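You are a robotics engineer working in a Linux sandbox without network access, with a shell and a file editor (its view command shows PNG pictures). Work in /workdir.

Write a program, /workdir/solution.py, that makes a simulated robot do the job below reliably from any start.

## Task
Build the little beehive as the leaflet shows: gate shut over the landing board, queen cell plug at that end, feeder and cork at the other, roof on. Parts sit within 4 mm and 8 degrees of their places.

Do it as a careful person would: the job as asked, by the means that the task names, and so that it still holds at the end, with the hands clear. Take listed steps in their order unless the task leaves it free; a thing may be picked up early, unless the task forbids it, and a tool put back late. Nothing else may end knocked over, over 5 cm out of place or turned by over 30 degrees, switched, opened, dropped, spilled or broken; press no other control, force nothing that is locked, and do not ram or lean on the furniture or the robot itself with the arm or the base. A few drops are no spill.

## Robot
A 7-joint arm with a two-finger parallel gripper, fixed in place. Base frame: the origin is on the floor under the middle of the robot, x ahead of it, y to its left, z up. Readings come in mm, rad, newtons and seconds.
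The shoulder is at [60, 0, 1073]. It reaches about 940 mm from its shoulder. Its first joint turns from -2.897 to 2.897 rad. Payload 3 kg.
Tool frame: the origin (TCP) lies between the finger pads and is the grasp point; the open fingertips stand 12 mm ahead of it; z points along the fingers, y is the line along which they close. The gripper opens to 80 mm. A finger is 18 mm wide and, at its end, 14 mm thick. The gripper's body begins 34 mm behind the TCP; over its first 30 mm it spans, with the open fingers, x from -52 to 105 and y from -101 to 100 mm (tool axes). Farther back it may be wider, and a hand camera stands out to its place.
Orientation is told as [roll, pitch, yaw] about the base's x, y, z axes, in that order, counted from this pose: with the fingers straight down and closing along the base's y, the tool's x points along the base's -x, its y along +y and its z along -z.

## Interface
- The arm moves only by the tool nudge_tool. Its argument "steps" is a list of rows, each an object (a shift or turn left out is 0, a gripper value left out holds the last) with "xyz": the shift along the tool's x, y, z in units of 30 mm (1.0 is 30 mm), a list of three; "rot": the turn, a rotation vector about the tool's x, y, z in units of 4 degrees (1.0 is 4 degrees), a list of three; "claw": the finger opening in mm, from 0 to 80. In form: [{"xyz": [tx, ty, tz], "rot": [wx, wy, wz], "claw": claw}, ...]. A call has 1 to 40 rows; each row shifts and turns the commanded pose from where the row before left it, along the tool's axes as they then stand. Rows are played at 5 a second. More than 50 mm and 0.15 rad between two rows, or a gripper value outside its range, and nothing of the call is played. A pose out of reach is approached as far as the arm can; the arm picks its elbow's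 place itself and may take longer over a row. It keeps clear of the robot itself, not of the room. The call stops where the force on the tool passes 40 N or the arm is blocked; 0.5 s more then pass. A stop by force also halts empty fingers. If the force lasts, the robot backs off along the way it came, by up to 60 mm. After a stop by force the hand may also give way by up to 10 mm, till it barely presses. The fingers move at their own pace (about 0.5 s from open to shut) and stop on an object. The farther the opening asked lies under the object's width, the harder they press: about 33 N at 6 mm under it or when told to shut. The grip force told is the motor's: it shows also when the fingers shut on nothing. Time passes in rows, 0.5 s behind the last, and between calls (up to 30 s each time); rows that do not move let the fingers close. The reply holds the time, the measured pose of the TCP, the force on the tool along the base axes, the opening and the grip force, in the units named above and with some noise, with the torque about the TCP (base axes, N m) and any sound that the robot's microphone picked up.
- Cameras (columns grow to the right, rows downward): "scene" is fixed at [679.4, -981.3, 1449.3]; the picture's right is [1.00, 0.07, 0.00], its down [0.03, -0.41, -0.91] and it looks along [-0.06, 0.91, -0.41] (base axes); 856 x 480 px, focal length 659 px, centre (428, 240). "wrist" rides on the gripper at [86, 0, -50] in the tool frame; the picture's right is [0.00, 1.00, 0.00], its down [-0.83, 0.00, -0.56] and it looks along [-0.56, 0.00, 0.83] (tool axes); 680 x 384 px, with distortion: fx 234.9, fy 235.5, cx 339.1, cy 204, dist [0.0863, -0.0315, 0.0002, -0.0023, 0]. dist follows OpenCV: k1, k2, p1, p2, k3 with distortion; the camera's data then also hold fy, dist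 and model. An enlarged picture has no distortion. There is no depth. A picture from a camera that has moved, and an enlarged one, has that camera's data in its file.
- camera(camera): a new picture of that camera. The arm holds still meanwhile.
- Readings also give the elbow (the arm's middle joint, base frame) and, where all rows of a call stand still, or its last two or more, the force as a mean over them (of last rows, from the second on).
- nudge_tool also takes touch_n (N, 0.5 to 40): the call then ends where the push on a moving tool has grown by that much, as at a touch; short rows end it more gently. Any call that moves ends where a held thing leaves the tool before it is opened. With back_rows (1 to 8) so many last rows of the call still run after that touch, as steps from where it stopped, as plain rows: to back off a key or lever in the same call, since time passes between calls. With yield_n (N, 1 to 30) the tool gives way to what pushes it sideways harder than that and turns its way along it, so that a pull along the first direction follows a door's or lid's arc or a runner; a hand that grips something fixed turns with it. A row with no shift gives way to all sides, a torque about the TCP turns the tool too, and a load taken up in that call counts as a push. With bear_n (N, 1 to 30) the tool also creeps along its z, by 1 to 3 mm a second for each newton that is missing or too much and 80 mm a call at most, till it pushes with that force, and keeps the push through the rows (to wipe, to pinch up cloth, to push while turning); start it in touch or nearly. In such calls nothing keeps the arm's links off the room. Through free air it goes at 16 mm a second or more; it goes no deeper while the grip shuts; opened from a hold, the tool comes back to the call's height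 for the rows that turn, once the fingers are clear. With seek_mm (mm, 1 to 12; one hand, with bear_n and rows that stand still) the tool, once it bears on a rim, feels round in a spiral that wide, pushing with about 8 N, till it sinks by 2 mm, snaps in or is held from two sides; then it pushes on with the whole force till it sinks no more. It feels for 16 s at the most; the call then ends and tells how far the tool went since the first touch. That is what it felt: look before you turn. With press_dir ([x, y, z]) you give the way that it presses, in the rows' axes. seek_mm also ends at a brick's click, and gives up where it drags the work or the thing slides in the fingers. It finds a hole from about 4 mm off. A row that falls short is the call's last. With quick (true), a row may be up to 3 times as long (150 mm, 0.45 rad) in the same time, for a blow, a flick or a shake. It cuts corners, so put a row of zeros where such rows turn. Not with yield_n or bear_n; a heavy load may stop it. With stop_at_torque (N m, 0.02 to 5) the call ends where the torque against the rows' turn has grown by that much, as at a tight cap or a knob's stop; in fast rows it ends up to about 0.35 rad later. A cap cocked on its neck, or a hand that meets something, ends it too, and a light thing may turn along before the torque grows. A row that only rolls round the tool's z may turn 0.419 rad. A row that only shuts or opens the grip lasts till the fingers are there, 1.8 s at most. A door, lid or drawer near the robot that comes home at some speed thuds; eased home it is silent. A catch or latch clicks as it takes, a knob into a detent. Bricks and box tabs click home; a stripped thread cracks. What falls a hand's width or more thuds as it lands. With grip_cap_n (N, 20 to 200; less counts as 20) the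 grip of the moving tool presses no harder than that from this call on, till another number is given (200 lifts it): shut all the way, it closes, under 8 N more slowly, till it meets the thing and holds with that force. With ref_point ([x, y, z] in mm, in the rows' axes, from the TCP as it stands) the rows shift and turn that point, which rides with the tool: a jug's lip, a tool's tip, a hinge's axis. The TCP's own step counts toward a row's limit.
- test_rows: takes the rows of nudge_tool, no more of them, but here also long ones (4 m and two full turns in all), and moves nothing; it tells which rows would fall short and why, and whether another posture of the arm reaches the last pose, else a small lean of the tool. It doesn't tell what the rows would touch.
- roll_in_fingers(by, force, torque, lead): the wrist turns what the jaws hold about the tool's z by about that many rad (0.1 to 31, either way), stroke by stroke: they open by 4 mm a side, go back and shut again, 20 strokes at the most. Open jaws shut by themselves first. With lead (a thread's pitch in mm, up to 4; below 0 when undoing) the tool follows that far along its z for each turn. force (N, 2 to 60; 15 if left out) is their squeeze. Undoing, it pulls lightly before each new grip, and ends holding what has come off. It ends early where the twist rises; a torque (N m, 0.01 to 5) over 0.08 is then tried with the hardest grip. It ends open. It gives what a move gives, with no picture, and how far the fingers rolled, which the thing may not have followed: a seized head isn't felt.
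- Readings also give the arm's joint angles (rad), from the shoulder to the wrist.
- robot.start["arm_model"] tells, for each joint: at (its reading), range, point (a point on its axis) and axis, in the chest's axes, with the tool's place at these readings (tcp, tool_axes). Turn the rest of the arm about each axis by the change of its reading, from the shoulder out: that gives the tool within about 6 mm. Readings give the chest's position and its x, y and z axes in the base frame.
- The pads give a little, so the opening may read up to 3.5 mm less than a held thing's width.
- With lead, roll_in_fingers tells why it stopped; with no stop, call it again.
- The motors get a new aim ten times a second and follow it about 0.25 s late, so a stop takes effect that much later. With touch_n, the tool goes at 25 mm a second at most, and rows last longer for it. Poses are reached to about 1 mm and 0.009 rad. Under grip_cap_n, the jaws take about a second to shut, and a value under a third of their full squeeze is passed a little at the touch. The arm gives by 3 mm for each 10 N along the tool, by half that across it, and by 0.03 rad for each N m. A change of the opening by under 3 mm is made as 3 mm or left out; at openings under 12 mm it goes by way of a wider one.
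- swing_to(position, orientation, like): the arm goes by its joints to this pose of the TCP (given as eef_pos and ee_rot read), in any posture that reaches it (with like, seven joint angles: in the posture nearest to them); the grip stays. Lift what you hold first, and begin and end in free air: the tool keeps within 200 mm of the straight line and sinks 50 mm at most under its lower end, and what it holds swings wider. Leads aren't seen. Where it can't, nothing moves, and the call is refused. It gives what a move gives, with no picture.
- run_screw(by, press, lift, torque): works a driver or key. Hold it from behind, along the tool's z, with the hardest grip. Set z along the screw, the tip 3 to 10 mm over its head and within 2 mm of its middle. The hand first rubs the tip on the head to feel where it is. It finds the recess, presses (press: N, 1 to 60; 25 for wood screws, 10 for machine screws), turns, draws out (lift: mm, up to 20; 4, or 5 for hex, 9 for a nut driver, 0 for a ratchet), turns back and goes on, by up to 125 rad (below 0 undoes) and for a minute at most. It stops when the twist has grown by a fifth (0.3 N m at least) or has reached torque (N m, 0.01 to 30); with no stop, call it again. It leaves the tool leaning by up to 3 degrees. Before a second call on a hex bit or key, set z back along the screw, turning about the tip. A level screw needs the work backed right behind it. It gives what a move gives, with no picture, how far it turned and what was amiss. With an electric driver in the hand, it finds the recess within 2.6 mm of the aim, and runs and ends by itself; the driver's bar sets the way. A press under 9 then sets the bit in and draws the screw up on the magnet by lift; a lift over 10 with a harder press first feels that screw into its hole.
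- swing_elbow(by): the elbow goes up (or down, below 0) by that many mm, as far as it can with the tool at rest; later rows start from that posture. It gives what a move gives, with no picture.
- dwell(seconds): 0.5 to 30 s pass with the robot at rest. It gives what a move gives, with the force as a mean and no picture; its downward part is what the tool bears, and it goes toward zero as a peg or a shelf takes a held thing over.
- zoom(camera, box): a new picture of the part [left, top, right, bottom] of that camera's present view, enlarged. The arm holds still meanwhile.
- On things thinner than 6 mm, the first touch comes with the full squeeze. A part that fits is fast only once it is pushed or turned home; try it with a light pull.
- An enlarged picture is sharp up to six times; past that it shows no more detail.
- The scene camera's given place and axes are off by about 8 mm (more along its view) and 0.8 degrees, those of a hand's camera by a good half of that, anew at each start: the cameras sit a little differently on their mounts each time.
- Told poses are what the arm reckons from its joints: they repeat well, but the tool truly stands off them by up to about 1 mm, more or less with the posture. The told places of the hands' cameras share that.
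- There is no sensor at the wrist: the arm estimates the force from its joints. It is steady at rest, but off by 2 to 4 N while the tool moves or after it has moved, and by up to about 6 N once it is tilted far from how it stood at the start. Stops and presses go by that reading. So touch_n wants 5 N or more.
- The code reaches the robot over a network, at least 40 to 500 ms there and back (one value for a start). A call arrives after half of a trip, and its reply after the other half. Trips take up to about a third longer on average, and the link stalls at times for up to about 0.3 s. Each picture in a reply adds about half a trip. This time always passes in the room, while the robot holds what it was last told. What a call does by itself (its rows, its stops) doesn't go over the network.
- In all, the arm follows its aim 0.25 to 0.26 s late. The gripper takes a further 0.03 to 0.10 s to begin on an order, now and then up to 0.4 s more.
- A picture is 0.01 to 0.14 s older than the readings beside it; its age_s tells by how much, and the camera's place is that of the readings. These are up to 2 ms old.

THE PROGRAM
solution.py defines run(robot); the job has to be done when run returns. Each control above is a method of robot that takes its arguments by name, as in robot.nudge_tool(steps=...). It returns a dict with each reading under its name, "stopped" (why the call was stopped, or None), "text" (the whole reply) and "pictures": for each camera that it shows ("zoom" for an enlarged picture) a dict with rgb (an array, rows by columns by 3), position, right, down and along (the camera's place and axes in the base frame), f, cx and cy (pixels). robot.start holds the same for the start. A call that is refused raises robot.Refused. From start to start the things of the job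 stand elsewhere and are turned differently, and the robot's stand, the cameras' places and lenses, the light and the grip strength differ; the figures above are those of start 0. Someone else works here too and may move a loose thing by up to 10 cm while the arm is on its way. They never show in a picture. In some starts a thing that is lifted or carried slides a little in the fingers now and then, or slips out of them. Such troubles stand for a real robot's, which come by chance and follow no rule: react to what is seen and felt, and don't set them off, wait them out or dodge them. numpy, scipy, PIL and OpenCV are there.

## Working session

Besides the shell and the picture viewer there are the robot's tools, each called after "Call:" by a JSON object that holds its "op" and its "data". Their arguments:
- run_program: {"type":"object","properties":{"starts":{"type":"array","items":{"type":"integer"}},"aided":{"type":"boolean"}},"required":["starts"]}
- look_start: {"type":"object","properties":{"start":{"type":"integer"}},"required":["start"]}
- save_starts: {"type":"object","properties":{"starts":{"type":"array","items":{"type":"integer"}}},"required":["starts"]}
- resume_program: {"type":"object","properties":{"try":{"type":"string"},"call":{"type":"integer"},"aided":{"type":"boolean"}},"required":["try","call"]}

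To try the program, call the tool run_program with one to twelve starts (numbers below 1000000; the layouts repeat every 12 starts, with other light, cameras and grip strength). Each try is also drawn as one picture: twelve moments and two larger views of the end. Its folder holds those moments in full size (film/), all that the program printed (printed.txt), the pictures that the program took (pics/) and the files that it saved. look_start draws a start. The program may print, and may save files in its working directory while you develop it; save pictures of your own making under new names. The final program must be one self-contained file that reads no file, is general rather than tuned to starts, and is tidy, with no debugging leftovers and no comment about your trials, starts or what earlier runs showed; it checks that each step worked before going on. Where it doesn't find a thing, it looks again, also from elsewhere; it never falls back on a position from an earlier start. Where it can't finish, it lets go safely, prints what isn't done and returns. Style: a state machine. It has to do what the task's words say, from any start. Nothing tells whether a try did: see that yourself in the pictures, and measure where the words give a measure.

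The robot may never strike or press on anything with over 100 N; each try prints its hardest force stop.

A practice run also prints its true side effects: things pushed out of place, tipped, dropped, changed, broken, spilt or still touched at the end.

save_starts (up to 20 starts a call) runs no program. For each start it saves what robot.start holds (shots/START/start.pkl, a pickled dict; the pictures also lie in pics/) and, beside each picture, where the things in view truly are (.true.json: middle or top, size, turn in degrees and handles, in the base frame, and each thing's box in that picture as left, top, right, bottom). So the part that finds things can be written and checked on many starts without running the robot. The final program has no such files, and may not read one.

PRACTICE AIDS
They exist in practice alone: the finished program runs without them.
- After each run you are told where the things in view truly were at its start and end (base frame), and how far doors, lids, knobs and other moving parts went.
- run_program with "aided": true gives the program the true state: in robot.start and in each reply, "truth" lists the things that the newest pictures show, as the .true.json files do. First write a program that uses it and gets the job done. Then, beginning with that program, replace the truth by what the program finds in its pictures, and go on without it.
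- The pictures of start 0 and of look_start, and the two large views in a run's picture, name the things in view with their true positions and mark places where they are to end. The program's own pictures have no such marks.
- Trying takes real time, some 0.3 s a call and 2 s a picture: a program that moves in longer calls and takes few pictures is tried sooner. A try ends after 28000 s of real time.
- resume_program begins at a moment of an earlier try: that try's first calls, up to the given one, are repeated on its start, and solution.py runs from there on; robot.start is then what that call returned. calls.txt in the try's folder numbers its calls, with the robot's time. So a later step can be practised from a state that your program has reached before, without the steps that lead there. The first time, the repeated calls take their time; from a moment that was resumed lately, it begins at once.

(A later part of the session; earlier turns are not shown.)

```bash
cd /workdir; cat src/30_arm.py src/40_vision.py
```

```text
# ---------------------------------------------------------------- the arm

DOWN = turn("y", 180)
UPPER_ARM, FOREARM, WRIST_OFFSET, HAND_LENGTH, LINK_RADIUS = 326.6, 392.8, 88.0, 207.0, 62.0
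FOREARM_SKEW, STRUT_OFFSET, CLOSEST_WRIST = 0.212, 70.0, 290.0
FINGERTIP = 12.0
MAX_ROWS = 40


class Setback(Exception):
    """A step did not work out and has to be begun again."""


def tool_pose(reply):
    return shift(*reply["eef_pos"]) @ twist(
        np.r_[0, 0, 0, Rotation.from_euler("xyz", reply["ee_rot"]).as_rotvec()]) @ DOWN


def rows_through(start, poses):
    rows = []
    for a, b in zip([start] + poses, poses):
        step = untwist(inv(a) @ b)
        rows.append({"xyz": (step[:3] / 30).tolist(), "rot": (np.degrees(step[3:]) / 4).tolist()})
    return rows


def divide(start, poses, step, angle=7.5):
    """The way through the poses in steps no longer than given."""
    way = []
    for a, b in zip([start] + poses, poses):
        distance, rotation = apart(a, b)
        count = int(np.ceil(max(distance / step, rotation / angle) - 1e-6))
        way += [blend(a, b, (k + 1) / count) for k in range(count)]
    return way or poses[-1:]


class Arm:
    """Moves the tool through poses in the base frame and keeps the latest readings."""

    def __init__(self, robot):
        self.robot = robot
        self.shoulder = np.add(robot.start["chest position"], robot.start["arm_model"]["point"][0])
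        self.note(robot.start)
        self.aim = self.pose

    def note(self, reply):
        self.pose = tool_pose(reply)
        self.gap = reply["finger_gap"]
        self.force = np.array(reply["ft_force"])
        self.joints, self.elbow = np.array(reply["joint angles"]), np.array(reply["elbow"])
        self.stopped = reply["stopped"]

    def follow(self, way, rest=0, **options):
        """Plays one row for each pose; tells whether the tool got to the last."""
        way = way + way[-1:] * rest
        for first in range(0, len(way), MAX_ROWS):
            part = way[first:first + MAX_ROWS]
            start = self.aim
            reply = self.robot.nudge_tool(steps=rows_through(start, part), **options)
            self.note(reply)
            distance, rotation = apart(self.pose, part[-1])
            short = "out of reach" in reply["text"] and (distance > 3 or rotation > 1.5)
            self.aim = self.pose if self.stopped or short else part[-1]
            if self.stopped and "row's line" in self.stopped:
                self.aim = min(divide(start, part, 0.25, 1), key=lambda pose: np.linalg.norm(pose[:3, 3] - self.pose[:3, 3]))
            if self.stopped or short or distance > 15 or rotation > 5:
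                log("  off", self.polar(part[-1]), six(inv(part[-1]) @ self.pose), np.round(self.leeway(part[-1])), self.joints)
                return False
        return True

    def move(self, *poses, speed=150, rest=0, **options):
        """Goes straight from pose to pose."""
        return self.follow(divide(self.aim, list(poses), speed / 5), rest, **options)

    def go(self, *poses, **options):
        """A move that has to arrive."""
        if not self.move(*poses, **options):
            raise Setback(f"the arm did not arrive ({self.stopped or 'out of reach'})")

    def feel(self, pose, force=6, speed=20):
        """Goes straight towards the pose until something is touched."""
        length = apart(self.aim, pose)[0]
        near = blend(self.aim, pose, max(0, 1 - 9 / max(length, 1)))
        way = divide(self.aim, [near], speed / 5) if length > 9 else []
        return self.follow(way + divide(near, [pose], 1.5), touch_n=force)

    def fingers(self, opening, **options):
        self.note(self.robot.nudge_tool(steps=[{"claw": float(np.clip(opening, 0, 80))}], **options))

    def raise_elbow(self):
        """Brings the elbow back up if it has drifted to the side."""
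        if np.linalg.norm(self.elbow - self.shoulder - self.posture(self.pose)[1]) > 35:
            log("  elbow", self.joints, (self.elbow - self.shoulder - self.posture(self.pose)[1]).round())
            self.note(self.robot.swing_elbow(by=300))
            log("  elbow", self.joints, (self.elbow - self.shoulder - self.posture(self.pose)[1]).round())

    def untwine(self):
        """Takes the arm, by its joints, out of a twisted posture; the tool must be high over everything."""
        bearing, _, height, *_ = self.polar(self.pose)
        pose = self.from_polar([bearing, 560, height, 0, 0, 45])
        orientation = Rotation.from_matrix((pose @ DOWN)[:3, :3]).as_euler("xyz")
        self.note(self.robot.swing_to(position=pose[:3, 3].tolist(), orientation=orientation.tolist(),
                                      like=[np.radians(bearing), 0.1, 0, 2, 0, 1.1, -0.8]))
        self.aim = self.pose

    def posture(self, pose):
        """The wrist and the elbow, seen from the shoulder, and the axes of the forearm and of the wrist's hinge."""
        axis = pose[:3, 2]
        flange = pose[:3, 3] - HAND_LENGTH * axis - self.shoulder
        hinge = unit(cross(UP, flange))
        for _ in range(3):
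            wrist = flange - WRIST_OFFSET * unit(cross(axis, hinge))
            length, left = np.linalg.norm(wrist), unit(cross(UP, wrist))
            slope = np.arccos(min(1, (FOREARM ** 2 + length ** 2 - UPPER_ARM ** 2) / (2 * FOREARM * length)))
            link, forearm = ((np.cos(angle) * wrist + np.sin(angle) * cross(left, wrist)) / length
                             for angle in (slope, slope + FOREARM_SKEW))
            hinge = cross(forearm, axis)
            hinge = unit(hinge + (0.1 + max(0, -hinge @ left)) * left)
        return wrist, wrist - FOREARM * link, forearm, hinge

    def leeway(self, pose):
        """How far the arm is, in mm or degrees, from being stretched, from being cramped and from its last joint's stops."""
        wrist, _, forearm, hinge = self.posture(pose)
        axis, left, length = pose[:3, 2], unit(cross(UP, wrist)), np.linalg.norm(wrist)
        bend = np.degrees(np.arctan2(cross(forearm, axis) @ left, forearm @ axis))
        cramp = min(length - CLOSEST_WRIST, bend + 18, 12 + 1.5 * max(bend, 0) - np.degrees(abs(np.arcsin(axis @ left))))
        roll = self.polar(pose)[5]
        roll += (np.degrees(np.arctan2(pose[:3, 0] @ -hinge, pose[:3, 1] @ hinge)) - roll + 180) % 360 - 180
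        return UPPER_ARM + FOREARM - length, cramp, 164 - abs(roll - 45)

    def links(self, pose):
        """Points along the middle of the forearm and of the strut on its left side."""
        wrist, elbow, forearm, hinge = self.posture(pose)
        strut = wrist + STRUT_OFFSET * hinge
        return self.shoulder + np.vstack([np.linspace(wrist, elbow, 10), np.linspace(strut, strut - 150 * forearm, 5)])

    def polar(self, pose):
        """Bearing, radius, height, the lean in the frame of that bearing, and the roll about the tool."""
        offset = pose[:3, 3] - self.shoulder
        bearing = heading(offset)
        local = turn("z", -bearing) @ pose
        axis = cross(-UP, local[:3, 2])
        lean = unit(axis) * np.radians(angle_between(-UP, local[:3, 2]))
        roll = heading((inv(twist(np.r_[0, 0, 0, lean])) @ local @ DOWN)[:3, 0])
        return np.array([bearing, np.hypot(*offset[:2]), pose[2, 3], lean[0], lean[1], (roll + 135) % 360 - 135])

    def from_polar(self, values):
        bearing, radius, height, lean_x, lean_y, roll = values
        return (shift(*self.shoulder[:2]) @ turn("z", bearing) @ shift(radius, 0, height)
                @ twist([0, 0, 0, lean_x, lean_y, 0]) @ turn("z", roll) @ DOWN)

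    def within_reach(self, pose, spare=12):
        """The pose, moved towards the robot or away from it as far as it has to be."""
        values = self.polar(pose)
        while self.leeway(self.from_polar(values))[1] < 0 and values[1] < 700:
            values[1] += 10
        while self.leeway(self.from_polar(values))[0] < spare and values[1] > 300:
            values[1] -= 5
        return self.from_polar(values)

    def arc(self, start, goal):
        """Poses on a way round the shoulder that keeps the last joint within its range."""
        a, b = self.polar(start), self.polar(goal)
        change = b - a
        length = np.linalg.norm([np.radians(change[0]) * (a[1] + b[1]) / 2, change[1], change[2]])
        count = int(np.ceil(max(length / 130, abs(change[5]) / 35, np.linalg.norm(change[3:5]) / 0.4, 1e-6)))
        return [self.within_reach(self.from_polar(a + change * k / count), 6) for k in range(1, count)] + [goal]

    def can_follow(self, poses):
        """Asks the robot whether it would reach the poses, one after the other."""
        try:
            reply = self.robot.test_rows(steps=rows_through(self.aim, poses[:MAX_ROWS]))
        except self.robot.Refused:
            return False
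        return "would fall short" not in reply

# ---------------------------------------------------------------- pictures

PIXEL_CENTRE = 0.5


def camera_pose(picture):
    left, _, right = np.linalg.svd(np.c_[picture["right"], picture["down"], picture["along"]])
    pose = shift(*picture["position"])
    pose[:3, :3] = left @ right
    return pose


class Camera:
    """The wrist camera: where it is told to sit on the tool, and how it truly stands off that."""

    def __init__(self, robot, arm):
        self.robot, self.arm = robot, arm
        self.lens = robot.start["pictures"]["wrist"]
        self.size = np.array(self.lens["rgb"].shape[1::-1], float)
        self.seat = inv(arm.pose) @ camera_pose(self.lens)
        self.seats = [untwist(self.seat)]
        self.error = np.eye(4)
        self.table_tone = np.zeros(3)

    def shoot(self, points=None):
        """An enlarged picture round the points, or of nearly all that is in view."""
        low, high = np.array([70.0, 20.0]), self.size - (70, 56)
        if points is not None:
            local = apply(inv(self.arm.aim @ self.seat @ self.error), points)
            spots = local[:, :2] / np.maximum(local[:, 2:], 10) * self.lens["f"] + (self.lens["cx"], self.lens["cy"])
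            low, high = (np.clip(corner, (70, 5), self.size - (70, 40)) for corner in (spots.min(0), spots.max(0)))
        half = self.size / 2 * np.clip(((high - low) / self.size).max() * 1.08, 0.25, 0.9)
        middle = np.clip((low + high) / 2, half + 0.5, self.size - half - 0.5)
        reply = self.robot.zoom(camera="wrist", box=np.r_[middle - half, middle + half].tolist())
        view = View(reply["pictures"]["zoom"], self, self.arm.gap)
        if len(self.seats) < 14:
            self.seats.append(untwist(inv(self.arm.pose) @ view.told))
            self.seat = twist(np.mean(self.seats, axis=0))
        self.arm.aim = view.tool
        return view


class View:
    """One picture with its camera."""

    def __init__(self, picture, camera, gap):
        self.camera, self.hand = camera, blind_shape(round(gap))
        self.told = camera_pose(picture)
        self.focal = picture["f"]
        self.centre = np.array([picture["cx"], picture["cy"]]) - PIXEL_CENTRE
        self.image = cv2.GaussianBlur(picture["rgb"].astype(np.float32), (0, 0), 0.7)
        self.size = np.array(self.image.shape[1::-1])
        self.paintings = {}

    def tones(self):
        """The picture's tones, about as sharp as a chart can hold."""
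        return tone(cv2.GaussianBlur(self.image, (0, 0), self.focal / 500))

    def mask(self, bodies):
        """White where the picture shows neither the fingers nor the bodies, else black."""
        mask = np.full(self.image.shape[:2], 255, np.uint8)
        for shape, pose in [(self.hand, self.tool)] + [(body.shape, body.pose_in(self)) for body in bodies]:
            for solid in shape.solids:
                corners = apply(pose, [(x, y, z) for x, y in solid.outline for z in (solid.bottom, solid.top)])
                if apply(inv(self.pose), corners)[:, 2].min() > 5:
                    cv2.fillConvexPoly(mask, cv2.convexHull(self.project(corners)[0].astype(np.int32)), 0)
        return mask

    def painted(self, paint):
        if paint not in self.paintings:
            self.paintings[paint] = np.uint8(255 * likeness(self.tones - np.float32(self.camera.table_tone), paint))
        return self.paintings[paint]

    @property
    def pose(self):
        return self.told @ self.camera.error

    @property
    def tool(self):
        return self.told @ inv(self.camera.seat)

    def project(self, points):
        """The points' pixels, and whether they lie in the picture."""
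        local = apply(inv(self.pose), points)
        spots = local[..., :2] / np.maximum(local[..., 2:], 1) * self.focal + self.centre
        return spots, (local[..., 2] > 15) & (spots > 3).all(-1) & (spots < self.size - 4).all(-1)

    def shows(self, points, bodies):
        """Which points lie in the picture and are hidden neither by the hand nor by the bodies."""
        seen = self.project(points)[1]
        for shape, pose in [(self.hand, self.tool)] + [(body.shape, body.pose_in(self)) for body in bodies]:
            if seen.any():
                back = inv(pose)
                seen[seen] = ~shape.hides(apply(back, points[seen]), apply(back, self.pose[:3, 3]))
        return seen

    def sample(self, spots):
        spots = np.asarray(spots, np.float32)
        return cv2.remap(self.image, spots[..., 0], spots[..., 1], cv2.INTER_CUBIC, borderMode=cv2.BORDER_REPLICATE)


class Body:
    """A thing in the room.  While it is held, its pose is told in the tool frame."""

    def __init__(self, kind, pose=np.eye(4)):
        self.kind, self.shape, self.pose = kind, SHAPES[kind], pose
        self.held = False
        self.riders = []

    @property
    def middle(self):
        return apply(self.pose, self.shape.middle)

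    @property
    def pivot(self):
        return shift() if self.held else shift(*self.middle)

    def base_in(self, view):
        return view.tool if self.held else np.eye(4)

    def pose_in(self, view):
        return self.base_in(view) @ self.pose

    def put(self, pose):
        """Gives the body a new pose and takes along what is built onto it."""
        change = pose @ inv(self.pose)
        for body in [self, *self.riders]:
            body.pose = twist(untwist(change @ body.pose))

    def twin(self, pose):
        """A body like this one, with all that is built onto it, at another pose."""
        twin = Body(self.kind, pose)
        twin.riders = [Body(rider.kind, pose @ inv(self.pose) @ rider.pose) for rider in self.riders]
        return twin

    def adjust(self, six):
        self.put(self.pivot @ twist(six) @ inv(self.pivot) @ self.pose)

# ---------------------------------------------------------------- fitting models to pictures

PROFILE_STEP = 0.5


def spread(x, y, z, about_x, about_y, about_z):
    """How unsure a pose is, in mm and degrees."""
    return np.r_[x, y, z, np.radians([about_x, about_y, about_z])]


def on_table(distance, angle):
    return spread(distance, distance, 0.2, 0.02, 0.02, angle)


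class Outline:
    """The edges that a body should show in a view, and the contrast that is found across them."""

    def __init__(self, body, view, others):
        self.body, self.view = body, view
        pose = body.pose_in(view)
        seen = body.shape.facing(apply(inv(pose), view.pose[:3, 3]))
        seen[seen] = view.shows(apply(pose, body.shape.points[seen]), {body, *others})
        self.points, self.tangents = body.shape.points[seen], body.shape.tangents[seen]
        spots, ahead = self.spots(), self.spots(0.5)
        clear = np.linalg.norm(ahead - spots, axis=1) > 0.12 * view.focal / self.local()[:, 2]
        self.points, self.tangents = self.points[clear], self.tangents[clear]

    def local(self):
        return apply(inv(self.view.pose) @ self.body.pose_in(self.view), self.points)

    def spots(self, along=0.0):
        return self.view.project(apply(self.body.pose_in(self.view), self.points + along * self.tangents))[0]

    def scan(self, reach):
        """Reads the picture across every edge point, so many pixels to both sides."""
        self.start = self.spots()
        along = unit(self.spots(0.5) - self.start)
        self.across = np.c_[-along[:, 1], along[:, 0]]
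        steps = np.arange(-np.ceil(reach) - 1, np.ceil(reach) + 1.1, PROFILE_STEP)
        line = self.start[:, None] + steps[:, None] * self.across[:, None]
        left, middle, right = (self.view.sample(line + side * along[:, None]) for side in (-1.2, 0, 1.2))
        mean = (left + middle + right) / 3
        self.steps = steps[1:-1]
        self.slope = np.linalg.norm(mean[:, 2:] - mean[:, :-2], axis=2)
        skew = np.linalg.norm(left - right, axis=2)[:, 1:-1] / 2.4
        contrast = np.maximum(self.slope - 1.2 * skew, 0) / (mean[:, 1:-1].mean(2) + 40)
        peaks = (self.slope >= np.roll(self.slope, 1, 1)) & (self.slope > np.roll(self.slope, -1, 1))
        peaks[:, [0, -1]] = False
        self.strength = np.where(peaks, contrast ** 2 / (contrast ** 2 + 0.035 ** 2), 0).astype(np.float32)

    def offsets(self, width):
        """How far across each point the likeliest edge lies, and how much it counts."""
        now = ((self.spots() - self.start) * self.across).sum(1)
        merit = self.strength * np.exp(-0.5 * ((self.steps - now[:, None]) / width) ** 2)
        rows, best = np.arange(len(now)), np.clip(merit.argmax(1), 1, len(self.steps) - 2)
        before, peak, after = (self.slope[rows, best + k] for k in (-1, 0, 1))
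        fine = np.clip((before - after) / np.minimum(before - 2 * peak + after, -1e-6), -1, 1) * PROFILE_STEP / 2
        return self.steps[best] + fine - now, self.strength[rows, best]

    def rates(self, mover):
        """How the points move across their edges with the mover's pose and with the camera's."""
        local = self.local()
        pull = np.c_[self.across, -(self.across * local[:, :2]).sum(1) / local[:, 2]] * self.view.focal / local[:, 2:]
        to_pivot = inv(mover.base_in(self.view) @ mover.pivot) @ self.view.pose
        turned = pull @ to_pivot[:3, :3].T
        return np.c_[turned, np.cross(apply(to_pivot, local), turned)], -np.c_[pull, np.cross(local, pull)]


def outlines_of(body, views, others):
    group = [body, *body.riders]
    lines = [Outline(member, view, [*others, *group]) for member in group for view in views]
    return [line for line in lines if len(line.points) >= 8]


def feel_out(body, views, others, doubt):
    """Tries many poses round the body's present one and moves it to the one with most edges."""
    lines = outlines_of(body, views, others)
    if not lines:
        return
    for line in lines:
        line.scan(1)
    rates = np.vstack([line.rates(body)[0] for line in lines]) * doubt
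    reach = np.clip(2.5 * np.quantile(np.linalg.norm(rates, axis=1), 0.9), 4, 70)
    for line in lines:
        line.scan(reach)
    random = np.random.default_rng(0)
    picks = random.permutation(len(rates))[:350]
    strength, rates = np.vstack([line.strength for line in lines])[picks], rates[picks].astype(np.float32)
    strength[:, [0, -1]] = 0
    tries, width = np.vstack([np.zeros(6), random.normal(size=(4000, 6))]), 0.3
    for _ in range(6):
        blur = max(0.8, width * reach / 8) / PROFILE_STEP
        soft = cv2.GaussianBlur(strength, (0, 1), blur) * blur * np.sqrt(2 * np.pi)
        columns = (tries.astype(np.float32) @ rates.T / PROFILE_STEP + soft.shape[1] / 2).astype(int)
        found = np.minimum(soft, 1)[np.arange(len(rates)), np.clip(columns, 0, soft.shape[1] - 1)]
        best = tries[np.argsort(0.004 * (tries ** 2).sum(1) - found.mean(1))[:40]]
        tries, width = np.vstack([best, np.repeat(best, 25, 0) + width * random.normal(size=(1000, 6))]), width * 0.6
    body.adjust(best[0] * doubt)


def settle(doubts, views, others, camera_doubt=None):
    """Least squares on the nearest edges for the poses of the bodies and, if asked, for the camera's seat."""
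    bodies, camera = list(doubts), views[0].camera
    scales = np.concatenate(list(doubts.values()) + [np.zeros(6) if camera_doubt is None else camera_doubt])
    total = np.zeros(len(scales))
    for widths in ((2.0, 1.5, 1.2), (1.0, 0.8, 0.8)):
        lines = [(body, line) for body in bodies for line in outlines_of(body, views, [*others, *bodies])]
        for _, line in lines:
            line.scan(3 * widths[0])
        for width in widths:
            matrix, vector = np.eye(len(scales)), -total
            for body, line in lines:
                offsets, weights = line.offsets(width)
                weights = weights / (1 + (offsets / (0.6 * width)) ** 2) * 2
                first = 6 * bodies.index(body)
                rates = np.zeros((len(offsets), len(scales)))
                rates[:, first:first + 6], rates[:, -6:] = line.rates(body)
                rates *= scales
                matrix, vector = matrix + rates.T @ (rates * weights[:, None]), vector + rates.T @ (offsets * weights)
            step = np.linalg.solve(matrix, vector)
            total = total + step
            for body, six in zip(bodies, (step * scales).reshape(-1, 6)):
                body.adjust(six)
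            camera.error = camera.error @ twist((step * scales)[-6:])


def edge_share(body, views, others):
    """The share of the body's edges that the pictures have where they should be."""
    found = []
    for line in outlines_of(body, views, others):
        line.scan(3)
        offsets, weights = line.offsets(1.0)
        found.append(weights * np.exp(-0.5 * (offsets / 0.9) ** 2))
    return float(np.concatenate(found).mean()) if found else 0.0


def fit(body, views, others, doubt):
    """Moves the body to where the pictures show it; tells how well it fits there."""
    feel_out(body, views, others, doubt)
    settle({body: doubt}, views, others)
    return edge_share(body, views, others)


def fit_either(body, views, others, narrow, wide, margin=0.07):
    """Fits the body within the narrow doubt, unless the wide one does better by the margin; tells whether it did."""
    start = body.pose
    share, pose = fit(body, views, others, narrow), body.pose
    body.put(start)
    if fit(body, views, others, wide) > share + margin:
        return True
    body.put(pose)
    return False
```

```bash
cd /workdir; cat src/50_search.py; sed -n 1,140p src/60_scene.py
```

```text
# ---------------------------------------------------------------- searching the table

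CELL, LAYER = 2.5, 6.0

# Tones of upward faces relative to the table's (redness, yellowness, brightness) and how much they vary.
PAINTS = {
    "table": ((0.0, 0.0, -0.1), (0.08, 0.12, 0.35)),
    "pine": ((-0.10, -0.01, 0.44), (0.05, 0.07, 0.25)),
    "oak": ((0.01, 0.14, 0.26), (0.05, 0.08, 0.2)),
    "teak": ((0.08, 0.04, -0.21), (0.08, 0.1, 0.3)),
    "cork": ((0.0, 0.04, 0.46), (0.05, 0.07, 0.3)),
    "amber": ((-0.03, 0.98, 0.17), (0.1, 0.4, 0.6)),
    "cell": ((0.03, 0.28, 0.23), (0.07, 0.14, 0.35)),
    "metal": ((-0.22, -0.29, 0.45), (0.09, 0.11, 0.7)),
    "green": ((-0.66, -0.17, 0.02), (0.17, 0.15, 0.6)),
    "blue": ((-0.66, -0.68, 0.07), (0.17, 0.17, 0.6)),
    "red": ((0.56, -0.14, -0.32), (0.2, 0.15, 0.6)),
    "rust": ((0.42, -0.08, -0.3), (0.2, 0.15, 0.6)),
    "yellow": ((-0.06, 0.72, 0.25), (0.1, 0.25, 0.6)),
    "wax": ((-0.1, 0.45, 0.3), (0.1, 0.2, 0.5)),
}


def tone(rgb):
    """Redness and yellowness, largely free of shading, and brightness."""
    red, green, blue = np.moveaxis(np.log(np.maximum(rgb, 0) + 4), -1, 0)
    light = (red + green + blue) / 3
    return np.stack([red - green + 0.15 * light, green - blue + 0.15 * light, light], -1)


def likeness(tones, paint):
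    middle, width = np.float32(PAINTS[paint])
    return np.exp(-0.5 * (((tones - middle) / width) ** 2).sum(-1))


def paint_share(body, views, others):
    """How much of the body's skin has the right colour in the pictures."""
    found = []
    for view in views:
        pose = body.pose_in(view)
        points, normals = apply(pose, body.shape.skin), body.shape.normals @ pose[:3, :3].T
        seen = (unit(view.pose[:3, 3] - points) * normals).sum(1) > 0.25
        seen[seen] = view.shows(points[seen], {body, *others})
        if seen.any():
            tones = tone(view.sample(view.project(points[seen])[0][None])[0]) - view.camera.table_tone
            tones[:, 2] += 0.5 * (1 - normals[seen, 2])
            found += [likeness(tones[body.shape.paints[seen] == paint], paint) for paint in set(body.shape.paints)]
    return float(np.concatenate(found).mean()) if found else 0.0


@functools.lru_cache(None)
def stencil(kind, way):
    """What shows of a resting thing from straight above: its edges, its skin and the table round it."""
    shape, rest = SHAPES[kind], RESTS[kind][way]
    eye = apply(inv(rest), 5000 * UP)
    edges = shape.facing(eye) & ~shape.hides(shape.points, eye) & (abs(shape.tangents @ rest[2, :3]) < 0.95)
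    skin = (shape.normals @ rest[2, :3] > 0.4) & ~shape.hides(shape.skin, eye)
    picks = []
    for shown, points, count in ((edges, shape.points, 56), (skin, shape.skin, 32)):
        shown = np.flatnonzero(shown & (apply(rest, points)[:, 2] < POST_TOP + 5))
        picks.append(np.random.default_rng(0).permutation(shown)[:count])
    centre = shift(*-apply(rest, shape.middle)[:2]) @ rest
    low, high = apply(centre, shape.points).min(0)[:2] - 9, apply(centre, shape.points).max(0)[:2] + 9
    ring = [(*low + (high - low) * np.array(share) / 4, 0) for share in itertools.product(range(5), repeat=2)
            if {0, 4} & set(share)]
    return (centre, apply(centre, shape.points[picks[0]]), shape.tangents[picks[0]] @ rest[:3, :3].T,
            np.vstack([apply(centre, shape.skin[picks[1]]), ring]), [*shape.paints[picks[1]], *["table"] * len(ring)])


class Chart:
    """What several views show on level planes over a square of the table, but for the known bodies."""

    def __init__(self, views, known, middle, half, table):
        self.views, self.table = views, table
        self.masks = [cv2.erode(view.mask(known), np.ones((5, 5))) for view in views]
        self.corner, self.count = np.array(middle[:2]) - half, int(2 * half / CELL)
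        self.maps = {}

    def warp(self, view, image, height):
        plane = inv(view.pose) @ shift(*self.corner, self.table + height)
        lens = np.array([[view.focal, 0, view.centre[0]], [0, view.focal, view.centre[1]], [0, 0, 1]])
        matrix = lens @ (plane[:3, [0, 1, 3]] * (CELL, CELL, 1))
        return cv2.warpPerspective(image, matrix, (self.count, self.count), flags=cv2.INTER_LINEAR | cv2.WARP_INVERSE_MAP)

    def mean(self, level, draw):
        """The mean over the views of what draw makes of each."""
        masks = [self.warp(view, mask, level * LAYER) == 255 for view, mask in zip(self.views, self.masks)]
        count = np.sum(masks, axis=0, dtype=np.float32) + 0.7
        return sum(draw(view) * mask for view, mask in zip(self.views, masks)) / count

    def painted(self, level, paint):
        if (level, paint) not in self.maps:
            self.maps[level, paint] = self.mean(
                level, lambda view: np.float32(self.warp(view, view.painted(paint), level * LAYER)) / 255)
        return self.maps[level, paint]

    def edges(self, level):
        """The strength of edges, as two maps for the cosine and the sine of twice their normal's heading."""
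        def draw(view):
            flat = self.warp(view, view.tones, level * LAYER)
            dx, dy = (cv2.Sobel(flat, -1, *order, scale=0.125) for order in ((1, 0), (0, 1)))
            xx, yy, xy = (cv2.transform(a * b, np.ones((1, 3))) for a, b in ((dx, dx), (dy, dy), (dx, dy)))
            return np.array([xx - yy, 2 * xy]) / (xx + yy + 0.05 ** 2)

        if (level, "edges") not in self.maps:
            self.maps[level, "edges"] = [cv2.GaussianBlur(part, (0, 0), 0.8) for part in self.mean(level, draw)]
        return self.maps[level, "edges"]

    def add(self, total, image, offset, weight):
        x, y = np.round(offset[:2] / CELL).astype(int)
        if max(abs(x), abs(y)) < self.count:
            rows, columns = (slice(max(0, -k), self.count - max(0, k)) for k in (y, x))
            total[rows, columns] += np.float32(weight) * image[rows.start + y:rows.stop + y, columns.start + x:columns.stop + x]

    def candidates(self, kind, way, count):
        """The likeliest poses of a thing that rests in this way."""
        centre, edges, tangents, skin, paints = stencil(kind, way)
        best, best_yaw = np.full((2, self.count, self.count), -9, np.float32)
        steps = int(np.clip(np.linalg.norm(edges[:, :2], axis=1).max() * 0.8, 24, 90))
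        for yaw in np.arange(steps) * 360 / steps:
            total = np.zeros_like(best)
            for point, tangent in zip(apply(turn("z", yaw), edges), tangents):
                double = np.radians(2 * (heading(tangent) + yaw + 90))
                for image, weight in zip(self.edges(round(point[2] / LAYER)), (np.cos(double), np.sin(double))):
                    self.add(total, image, point, weight / len(edges))
            for point, paint in zip(apply(turn("z", yaw), skin), paints):
                self.add(total, self.painted(round(point[2] / LAYER), paint), point, 1.2 / len(skin))
            best_yaw[total > best], best = yaw, np.maximum(best, total)
        for _ in range(count):
            y, x = np.unravel_index(best.argmax(), best.shape)
            yield shift(*self.corner + np.array([x, y]) * CELL, self.table) @ turn("z", best_yaw[y, x]) @ centre
            cv2.circle(best, (int(x), int(y)), 5 if kind in SMALL else 8, -9, -1)


def merit_of(body, views, others):
    """How well edges and colours bear the body's pose out: about 1 if they do, under 0.5 if not."""
    others = [other for other in {*others, *body.riders} if other is not body]
    shown = max([view.shows(apply(body.pose_in(view), body.shape.points), others).sum() for view in views] + [0])
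    enough = min(0.35 * len(body.shape.points), 120)
    paint = paint_share(body, views, others)
    vivid = min(1, paint / 0.3) if body.kind == "plug" else 1
    return (edge_share(body, views, others) + 0.5 * paint) * min(1, shown / enough) * vivid


def best_views(body, views, others, count):
    """The views that show most of the body."""
    points = apply(body.pose, body.shape.points[::5])
    worth = [view.shows(points, others).mean() * view.focal / np.linalg.norm(view.pose[:3, 3] - body.middle)
             for view in views]
    return [views[k] for k in np.argsort(worth)[::-1][:count] if worth[k] > 0.1 * max(worth)]


def guesses(kind, chart, others, count):
    """Poses worth trying: in the holders that the thing belongs in, and wherever the chart suggests."""
    for other in others:
        if other.kind == "block" and kind in PEGS:
            yield from (other.pose @ shift(30 * side, 0, BLOCK_TOP) for side in SIGNS)
        if {other.kind, kind} == {"gate", "stand"} and other.pose[2, 2] > 0.9:
            yield from (levelled(other.pose) @ turn("z", yaw) for yaw in (0, 180))
        for slot, yaw in itertools.product(RACKS.get(kind, {}).get(other.kind, ()), (0, 180)):
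            yield levelled(other.pose) @ turn("z", yaw) @ shift(y=-slot)
    for way in range(0 if kind in RACKS else len(RESTS[kind])):
        for pose in chart.candidates(kind, way, count + (5 if kind in ("hive", "leaflet", *SMALL) else 2)):
            yield pose
            if kind in ("gate", *PEGS):
                middle = shift(*apply(pose, SHAPES[kind].middle))
                yield middle @ turn("z", 180) @ inv(middle) @ pose


def search(model, chart, others, count=1):
    """The things like the model that fit the chart's views best, each with its merit."""
    kind, tried = model.kind, []
    for pose in guesses(kind, chart, others, count):
        body = model.twin(pose)
        views = best_views(body, chart.views, others, 4)
        if not views:
            continue
        fit(body, views, others, spread(4, 4, 1.5, *[LEANS.get(kind, 0.1)] * 2, 4))
        rise = apply(body.pose, body.shape.points)[:, 2].min() - apply(pose, body.shape.points)[:, 2].min()
        gaps = {other: separation(body.shape, body.pose, other.shape, other.pose, 12) for other in others}
        if all(gap > -4 for other, gap in gaps.items() if other.kind != "block"):
            on_easel = any(gap < 12 for other, gap in gaps.items() if other.kind == "easel" and kind == "gate")
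            tried.append((merit_of(body, views, others) - 0.06 * max(0, abs(rise) - 2.5) - 0.35 * on_easel, body))
    found = []
    for merit, body in sorted(tried, key=lambda pair: -pair[0]):
        if all(np.linalg.norm(body.middle - other.middle) > 40 for _, other in found):
            found.append((merit, body))
    return found[:count]


def face_rails(wall, views, others):
    """Turns the entrance wall's model round if the rails show on its plain face."""
    spots = np.array([(22 * a, -5.6, z) for a in SIGNS for z in (30, 37, 44, 51)])
    yellow = []
    for side in SIGNS:
        points, found = apply(wall.pose, spots * (1, side, 1)), [0.35]
        plain = Body("blue", wall.pose)
        for view in views:
            seen = view.shows(points, [plain, *(body for body in others if body is not wall)])
            if seen.any():
                tones = tone(view.sample(view.project(points[seen])[0][None])[0]) - view.camera.table_tone
                found += list(tones[:, 1])
        yellow.append(np.mean(found))
    if yellow[0] > yellow[1]:
        wall.pose = wall.pose @ turn("z", 180)

# ---------------------------------------------------------------- the scene

SHOULDER_OVER_FOOT = 333.0
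CRUISE = POST_TOP + 24
FOUND, STILL_THERE = 0.6, 0.35
FENCE = 165.0
NEAR_RING = [(bearing, 450, 400, 0.26) for bearing in (-36, -12, 12, 32)]
OUTLOOKS = [(bearing, 500, 380, -0.2) for bearing in (-14, 14)]
FAR_RING = [(bearing, 640, 320, 0.17) for bearing in (38, 19, 0, -20, -40)]
INVENTORY = ({"roof": 1, "side": 2, "blue": 1, "entrance": 1, "frame": 3, "feeder": 1},
             {"wall rack": 1, "frame rack": 1, "cover": 2, "block": 1},
             {"stand": 1, "gate": 1, "plug": 1, "cork": 1})


class Scene:
    """What is known of the table and the things on it, and the safe ways for the hand among them."""

    def __init__(self, robot):
        self.arm = Arm(robot)
        self.camera = Camera(robot, self.arm)
        self.bodies, self.outposts, self.ground = [], [], None
        self.table = self.arm.shoulder[2] - SHOULDER_OVER_FOOT
        picture = robot.start["pictures"]["scene"]
        eye, along = np.array(picture["position"]), np.array(picture["along"])
        self.bearing = heading(eye + along * (self.table + 120 - eye[2]) / along[2] - self.arm.shoulder)

    def every(self, kind):
        return [body for body in self.bodies if body.kind == kind]

    def one(self, kind):
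        return next(iter(self.every(kind)), None)

    @property
    def load(self):
        return next((body for body in self.bodies if body.held), None)

    def besides(self, *bodies):
        return [body for body in self.bodies if body not in bodies]

    def rested(self, body):
        """The body's pose, set right down on the table, or a peg's on its block, if it nearly rests there."""
        rise = self.table + BLOCK_TOP - body.pose[2, 3]
        if body.kind in PEGS and body.pose[2, 2] > 0.98 and abs(rise) < 5:
            return raised(levelled(body.pose), rise)
        for rest in RESTS[body.kind]:
            upward = body.pose[:3, :3] @ rest[2, :3]
            rise = self.table + apply(rest, body.shape.middle)[2] - body.middle[2]
            if angle_between(upward, UP) < 6 and abs(rise) < 5:
                return raised(body.pivot @ twist([0, 0, 0, *np.cross(upward, UP)]) @ inv(body.pivot) @ body.pose, rise)
        return body.pose

    # -- room to move

    def room_for(self, shape, pose, ignore=(), limit=25.0):
        """How far a shape at this pose is from the things on the table."""
        for body in self.besides(self.load, *ignore):
            limit = separation(shape, pose, body.shape, body.pose, limit)
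        return limit

    def room_for_forearm(self, tool, ignore=(), limit=25.0):
        """How far the forearm is from the table and the things on it."""
        links = self.arm.links(tool)
        limit = min(limit, links[:, 2].min() - LINK_RADIUS - self.table)
        for body in self.besides(self.load, *ignore):
            if np.linalg.norm(links - body.middle, axis=1).min() < body.shape.radius + LINK_RADIUS + limit:
                points = apply(body.pose, body.shape.cloud[::3])
                limit = min(limit, np.linalg.norm(points[:, None] - links, axis=2).min() - LINK_RADIUS)
        return limit

    def carried(self, tool):
        """The shapes that move with the tool, each with its pose."""
        load = [(self.load.shape, tool @ self.load.pose)] if self.load else []
        return [(hand_shape(round(self.arm.gap)), tool)] + load

    def lowest(self, tool):
        return min(apply(pose, shape.points)[:, 2].min() for shape, pose in self.carried(tool)) - self.table

    def room_at(self, tool, limit=25.0):
        """The room round the arm with the hand as it is now, and round its load."""
        limit = self.room_for_forearm(tool, limit=min(limit, self.lowest(tool)))
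        for shape, pose in self.carried(tool):
            limit = self.room_for(shape, pose, limit=limit)
        return limit

    def lifted(self, tool, height):
        """The pose above this one where nothing of hand and load hangs lower than the height."""
        return raised(tool, max(0, height - self.lowest(tool)))

    def way_to(self, goal, start):
        """The poses of a free way: direct if that is clear, else over the top of things."""
        direct = self.arm.arc(start, goal)
        if goal[2, 2] < -0.93 or apart(start, goal)[0] < 100:
            if all(self.room_at(pose, 13) > 12 for pose in divide(start, direct, 25, 12)):
                return direct
        for extra, inward in itertools.product((0, 50, 120), (0, 70, 150)):
            first, last = (self.arm.within_reach(self.lifted(pose, CRUISE + extra), 4) for pose in (start, goal))
            between = [self.arm.within_reach(self.arm.from_polar(self.arm.polar(pose) - (0, inward, 0, 0, 0, 0)), 4)
                       for pose in (first, last)]
            way = [first, between[0], *self.arm.arc(*between), last]
            if all(self.room_at(pose, 13) > 12 for pose in divide(first, way, 30, 15)):
                return way + [goal]
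        raise Setback("there is no free way for the hand")

    def travel(self, goal):
        """Takes the hand to the pose; a leaning hand comes down only once the elbow is up."""
        way = self.way_to(goal, self.arm.aim)
        for leg in (way[:-1], way[-1:]) if goal[2, 2] > -0.93 and len(way) > 1 else (way,):
            self.arm.go(*leg, speed=170 if self.load else 230, rest=1)
            self.arm.raise_elbow()

    # -- looking

    def fenced(self, tool):
        """Whether the hand keeps near the kit, and so off the room's walls."""
        outline = cv2.convexHull(np.float32([self.arm.shoulder[:2], *self.outposts]))
        return not self.outposts or all(cv2.pointPolygonTest(outline, (x, y), True) > -FENCE
                                        for x, y, _ in apply(tool, hand_shape(80).points[::25]))

    def viewpoint(self, point, roll, distance, lean=16):
        """A free pose from which the camera has the point in the middle of its view, or None."""
        for share, extra in itertools.product((1, 0.5, 0), range(0, 300, 30)):
            facing = turn("z", heading(point - self.arm.shoulder) + share * roll) @ turn("y", lean) @ DOWN
            eye = point - (distance + extra) * (facing @ self.camera.seat)[:3, 2]
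            pose = self.arm.within_reach(shift(*eye) @ facing @ shift(*-self.camera.seat[:3, 3]), 20)
            if self.room_at(pose) > 20 and self.fenced(pose):
                return pose
        return None

    def exposure(self, body, tool):
        """The share of the body's edges that the camera would see from this pose."""
        eye = (tool @ self.camera.seat)[:3, 3]
        points = apply(body.pose, body.shape.points[body.shape.facing(apply(inv(body.pose), eye))])
        for other in self.besides(self.load):
            back = inv(other.pose)
            points = points[~other.shape.hides(apply(back, points), apply(back, eye))]
        return len(points) / len(body.shape.points)

    def best_sides(self, body, distance, lean):
        """The two rolls of the hand, well apart, from which the body shows best."""
```

```bash
cd /workdir; sed -n 141,400p src/60_scene.py
```

```text
        present, worth = self.arm.polar(self.arm.aim)[5], {}
        for roll in range(-100, 190, 20):
            pose = self.viewpoint(body.middle, roll, distance, lean)
            if pose is not None and abs(self.arm.polar(pose)[5] - roll) < 15:
                worth[roll] = self.exposure(body, pose) * distance / np.linalg.norm(pose[:3, 3] - body.middle)
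        best = max([*worth.values(), 0.01])
        pairs = [(a, b) for a in worth for b in worth if 60 <= abs(a - b) <= 100]
        return max(pairs, key=lambda pair: (worth[pair[0]] + worth[pair[1]]) / best - abs(pair[0] - present) / 600,
                   default=(-40, 40))

    def shoot(self, *bodies, margin=15):
        """A picture of the bodies and the margin round them."""
        corners = np.array(list(itertools.product(SIGNS, repeat=3)))
        return self.camera.shoot(np.vstack([
            apply(self.arm.aim @ body.pose if body.held else body.pose,
                  body.shape.middle + corners * (body.shape.high - body.shape.middle + margin)) for body in bodies]))

    def views_of(self, body, rolls, distance, margin=15, lean=16):
        """Pictures of the body from several sides."""
        views = []
        self.arm.fingers(80)
        for roll in rolls or self.best_sides(body, distance, lean):
            pose = self.viewpoint(body.middle, roll, distance, lean)
            if pose is not None:
                self.travel(pose)
                views.append(self.shoot(body, margin=margin))
        if not views:
            raise Setback(f"there is no room to look at the {body.kind}")
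        return views

    def sweep(self, stations=NEAR_RING + FAR_RING, turned=0):
        """Pictures of the whole table."""
        views = []
        self.arm.fingers(80)
        for bearing, radius, height, lean in stations:
            pose = self.arm.from_polar([self.bearing + bearing + turned, radius, self.table + height, 0, lean, 0])
            self.arm.go(self.lifted(self.arm.aim, 300), *self.arm.arc(self.lifted(self.arm.aim, 300), pose), speed=240, rest=1)
            self.arm.raise_elbow()
            views.append(self.camera.shoot())
        return views

    def chart(self, views, known, table=None):
        middle = self.arm.from_polar([self.bearing, 660, 0, 0, 0, 0])[:3, 3]
        return Chart(views, known, middle, 520, table or self.table)

    def learn_table_tone(self, views):
        spots = np.array([self.arm.from_polar([self.bearing + bearing, radius, self.table, 0, 0, 0])[:3, 3]
                          for bearing in range(-30, 31, 3) for radius in range(520, 860, 30)])
        tones = [tone(view.sample(view.project(spots)[0][None])[0])[view.shows(spots, [])] for view in views]
        self.camera.table_tone = np.median(np.concatenate(tones), axis=0)

    def find_hive(self, views):
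        """Looks for the hive's floor, first level with the arm's foot and then at other heights."""
        for height in self.table + np.array([0, -30, 30, -60, 60]):
            for pose in self.chart(views, [], height).candidates("hive", 0, 2):
                hive = Body("hive", pose)
                best = best_views(hive, views, [], 1)
                fit(hive, best, [], spread(5, 5, 7, 0.5, 0.5, 2))
                if merit_of(hive, best, []) > 0.7:
                    hive.pose = levelled(hive.pose)
                    return hive
        raise Setback("the hive's floor is not in sight")

    def calibrate(self, hive, views):
        """Finds how the camera sits on the hand, from the hive as it shows from several sides."""
        sightings, points = [], hive.shape.points[::100]
        for view in views:
            seen = Body("hive", hive.pose)
            if view.shows(apply(seen.pose, points), []).mean() > 0.7:
                if fit(seen, [view], [], spread(6, 6, 8, 0.5, 0.5, 1)) > 0.55:
                    sightings.append((view.told, apply(inv(view.pose) @ seen.pose, points)))

        def misfit(x):
            true = apply(hive.pose @ twist([*x[6:9], 0, 0, x[9]]), points)
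            return np.concatenate([(apply(told @ twist(x[:6]), local) - true).ravel() for told, local in sightings]
                                  + [x[:6] / spread(10, 10, 10, 1, 1, 1)])

        if len(sightings) < 4:
            raise Setback("the hive's floor does not show well enough")
        x = least_squares(misfit, np.zeros(10), loss="soft_l1").x
        self.camera.error, hive.pose = twist(x[:6]), hive.pose @ twist([*x[6:9], 0, 0, x[9]])
        for _ in range(2):
            settle({hive: spread(2, 2, 2, 0.01, 0.01, 1)}, views, self.bodies, spread(2, 2, 2, 0.3, 0.3, 0.3))
        self.table = hive.pose[2, 3]

    def refind(self, body, margin=130):
        """Looks for a body round where it was last seen, and then on the whole table."""
        others = self.besides(body, *body.riders)
        known = [other for other in others if other.kind not in ("block", "stand")]
        for wide in (False, True):
            if wide:
                chart = self.chart(self.sweep(turned=-6), known)
            else:
                chart = Chart(self.views_of(body, (-55, 0, 55), 300, margin), known, body.middle, margin + 110, self.table)
            for merit, found in search(body, chart, others):
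                log("  refind", body.kind, round(merit, 2), found.middle.round(), found.pose[2, :3])
                if merit > FOUND and self.depth_in_kit(found.middle) > -FENCE:
                    body.put(found.pose)
                    if body.kind == "entrance":
                        face_rails(body, chart.views, self.bodies)
                    return
        raise Setback(f"the {body.kind} is not in sight")

    def confirm(self, body, views, doubt=on_table(2, 1)):
        """Fits a standing body to new pictures; it is a setback if it has been moved."""
        before = body.pose
        share = fit(body, views, self.bodies, doubt)
        log("  confirm", body.kind, round(share, 2), six(inv(before) @ body.pose)[[0, 1, 5]])
        if share < STILL_THERE:
            body.put(before)
            raise Setback(f"the {body.kind} is not where it was")

    def missing(self, group):
        return {kind: count - len(self.every(kind)) for kind, count in group.items() if count > len(self.every(kind))}

    def take_stock(self, views, around=None):
        """Searches the views for everything that is not known yet, big things first."""
        for group in filter(self.missing, INVENTORY):
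            chart = Chart(views, self.bodies, around.middle, 240, self.table) if around else self.chart(views, self.bodies)
            for kind, count in self.missing(group).items():
                for merit, body in search(Body(kind), chart, self.bodies, count):
                    log("  found", kind, round(merit, 2), body.middle.round())
                    if merit > FOUND:
                        self.enter(body, views)

    def look_closer(self):
        """Searches for what is still missing in closer pictures round the things that are known."""
        for body in [body for kind in ("block", "gate", "cover", "blue") for body in self.every(kind)]:
            if any(map(self.missing, INVENTORY)):
                self.take_stock(self.views_of(body, (-60, 0, 60), 260, 130), body)

    def enter(self, body, views):
        if body.kind == "entrance":
            face_rails(body, views, self.bodies)
        self.bodies.append(body)

    def depth_in_kit(self, point):
        """How far the point is inside the area that the kit first took up, where there is sure to be table."""
        return cv2.pointPolygonTest(self.ground, (point[0], point[1]), True)

    def free_spots(self, near, radius):
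        """Places among the kit with this much bare table round them, the nearest first."""
        grid = np.array([(*near[:2] + step, self.table + 5) for step in
                         np.mgrid[-420:421:20, -420:421:20].reshape(2, -1).T])
        grid = grid[[self.depth_in_kit(spot) > 0 for spot in grid]]
        room = np.full(len(grid), 999.0)
        for body in self.besides(self.load):
            footprint = apply(body.pose, body.shape.cloud[::4])[:, :2]
            room = np.minimum(room, np.linalg.norm(grid[:, None, :2] - footprint, axis=2).min(1))
        spots = []
        for k in np.argsort(np.linalg.norm(grid - near, axis=1) - 3 * np.minimum(room, 2 * radius)):
            if room[k] > radius and all(np.linalg.norm(grid[k] - spot) > 35 for spot in spots):
                spots.append(grid[k] - 5 * UP)
        return spots

    def touch_table(self):
        """The table's true height, felt with the fingertips on the hive's nearest post."""
        tops = apply(self.one("hive").pose, [(69 * a, 77 * b, POST_TOP + FINGERTIP) for a in SIGNS for b in SIGNS])
        top = min(tops, key=lambda point: np.linalg.norm(point - self.arm.shoulder))
        pose = shift(*top) @ turn("z", heading(top - self.arm.shoulder)) @ DOWN
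        self.arm.fingers(0)
        self.travel(raised(pose, 45))
        self.confirm(self.one("hive").twin(self.one("hive").pose), [self.shoot(self.one("hive"))])
        self.arm.go(raised(pose, 10), speed=100, rest=1)
        touched = not self.arm.feel(raised(pose, -8), 5, 8)
        height = self.arm.pose[2, 3] - top[2]
        self.arm.go(raised(pose, 45))
        return self.table + height if touched else self.table

    def survey(self):
        """Finds the table and the kit, and calibrates the camera on the way."""
        views = self.sweep(NEAR_RING)
        self.learn_table_tone(views)
        hive = self.find_hive(views)
        self.bodies, self.table, self.bearing = [hive], hive.pose[2, 3], heading(hive.middle - self.arm.shoulder)
        views += self.sweep(OUTLOOKS + FAR_RING)
        self.learn_table_tone(views)
        for turned in (0, -12, 12):
            views += self.sweep(OUTLOOKS, turned) if turned else []
            self.bodies += [body for merit, body in search(Body("leaflet"), self.chart(views, [hive]), [hive]) if merit > FOUND]
            if self.one("leaflet"):
                break
        views += self.views_of(hive, (-85, 0, 85, 170), 300, lean=20)
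        self.calibrate(hive, views)
        for leaflet in self.every("leaflet"):
            fit(leaflet, views, self.bodies, spread(4, 4, 2, 1, 1, 1))
            self.bodies = self.besides(leaflet) + [Body("easel", leaflet.pose)]
        self.take_stock(views)
        self.outposts = [body.middle[:2] for body in self.bodies if body.kind not in ("easel", "gate", "plug")]
        self.look_closer()
        feet = np.vstack([apply(body.pose, body.shape.points) for body in self.bodies if body.kind not in ("gate", "plug")])
        self.ground = cv2.convexHull(np.float32(feet[feet[:, 2] < self.table + 6, :2]))
        table = self.touch_table()
        log("  table", self.table, table, [(b.kind, b.middle.round()) for b in self.bodies])
        standing = [body for body in self.bodies if body.kind in ("hive", "roof", "cover", "block")]
        for body in self.bodies:
            body.pose = raised(body.pose, table - self.table)
        self.camera.error = shift(z=(self.table - table) * 0.83) @ shift(y=(table - self.table) * 0.56) @ self.camera.error
        self.table = table
        for body in standing:
            body.pose = levelled(raised(body.pose, table - body.pose[2, 3]))
        for _ in range(2):
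            settle({body: spread(2, 2, 0.03, 0.01, 0.01, 1) for body in standing}, views, self.bodies,
                   spread(2, 2, 2, 0.3, 0.3, 0.3))
        for body in self.bodies:
            if body.kind in ("feeder", "gate", *SMALL, *RACKS):
                body.pose = self.rested(body)
                settle({body: on_table(2, 2)}, views, self.bodies)
        return views
```

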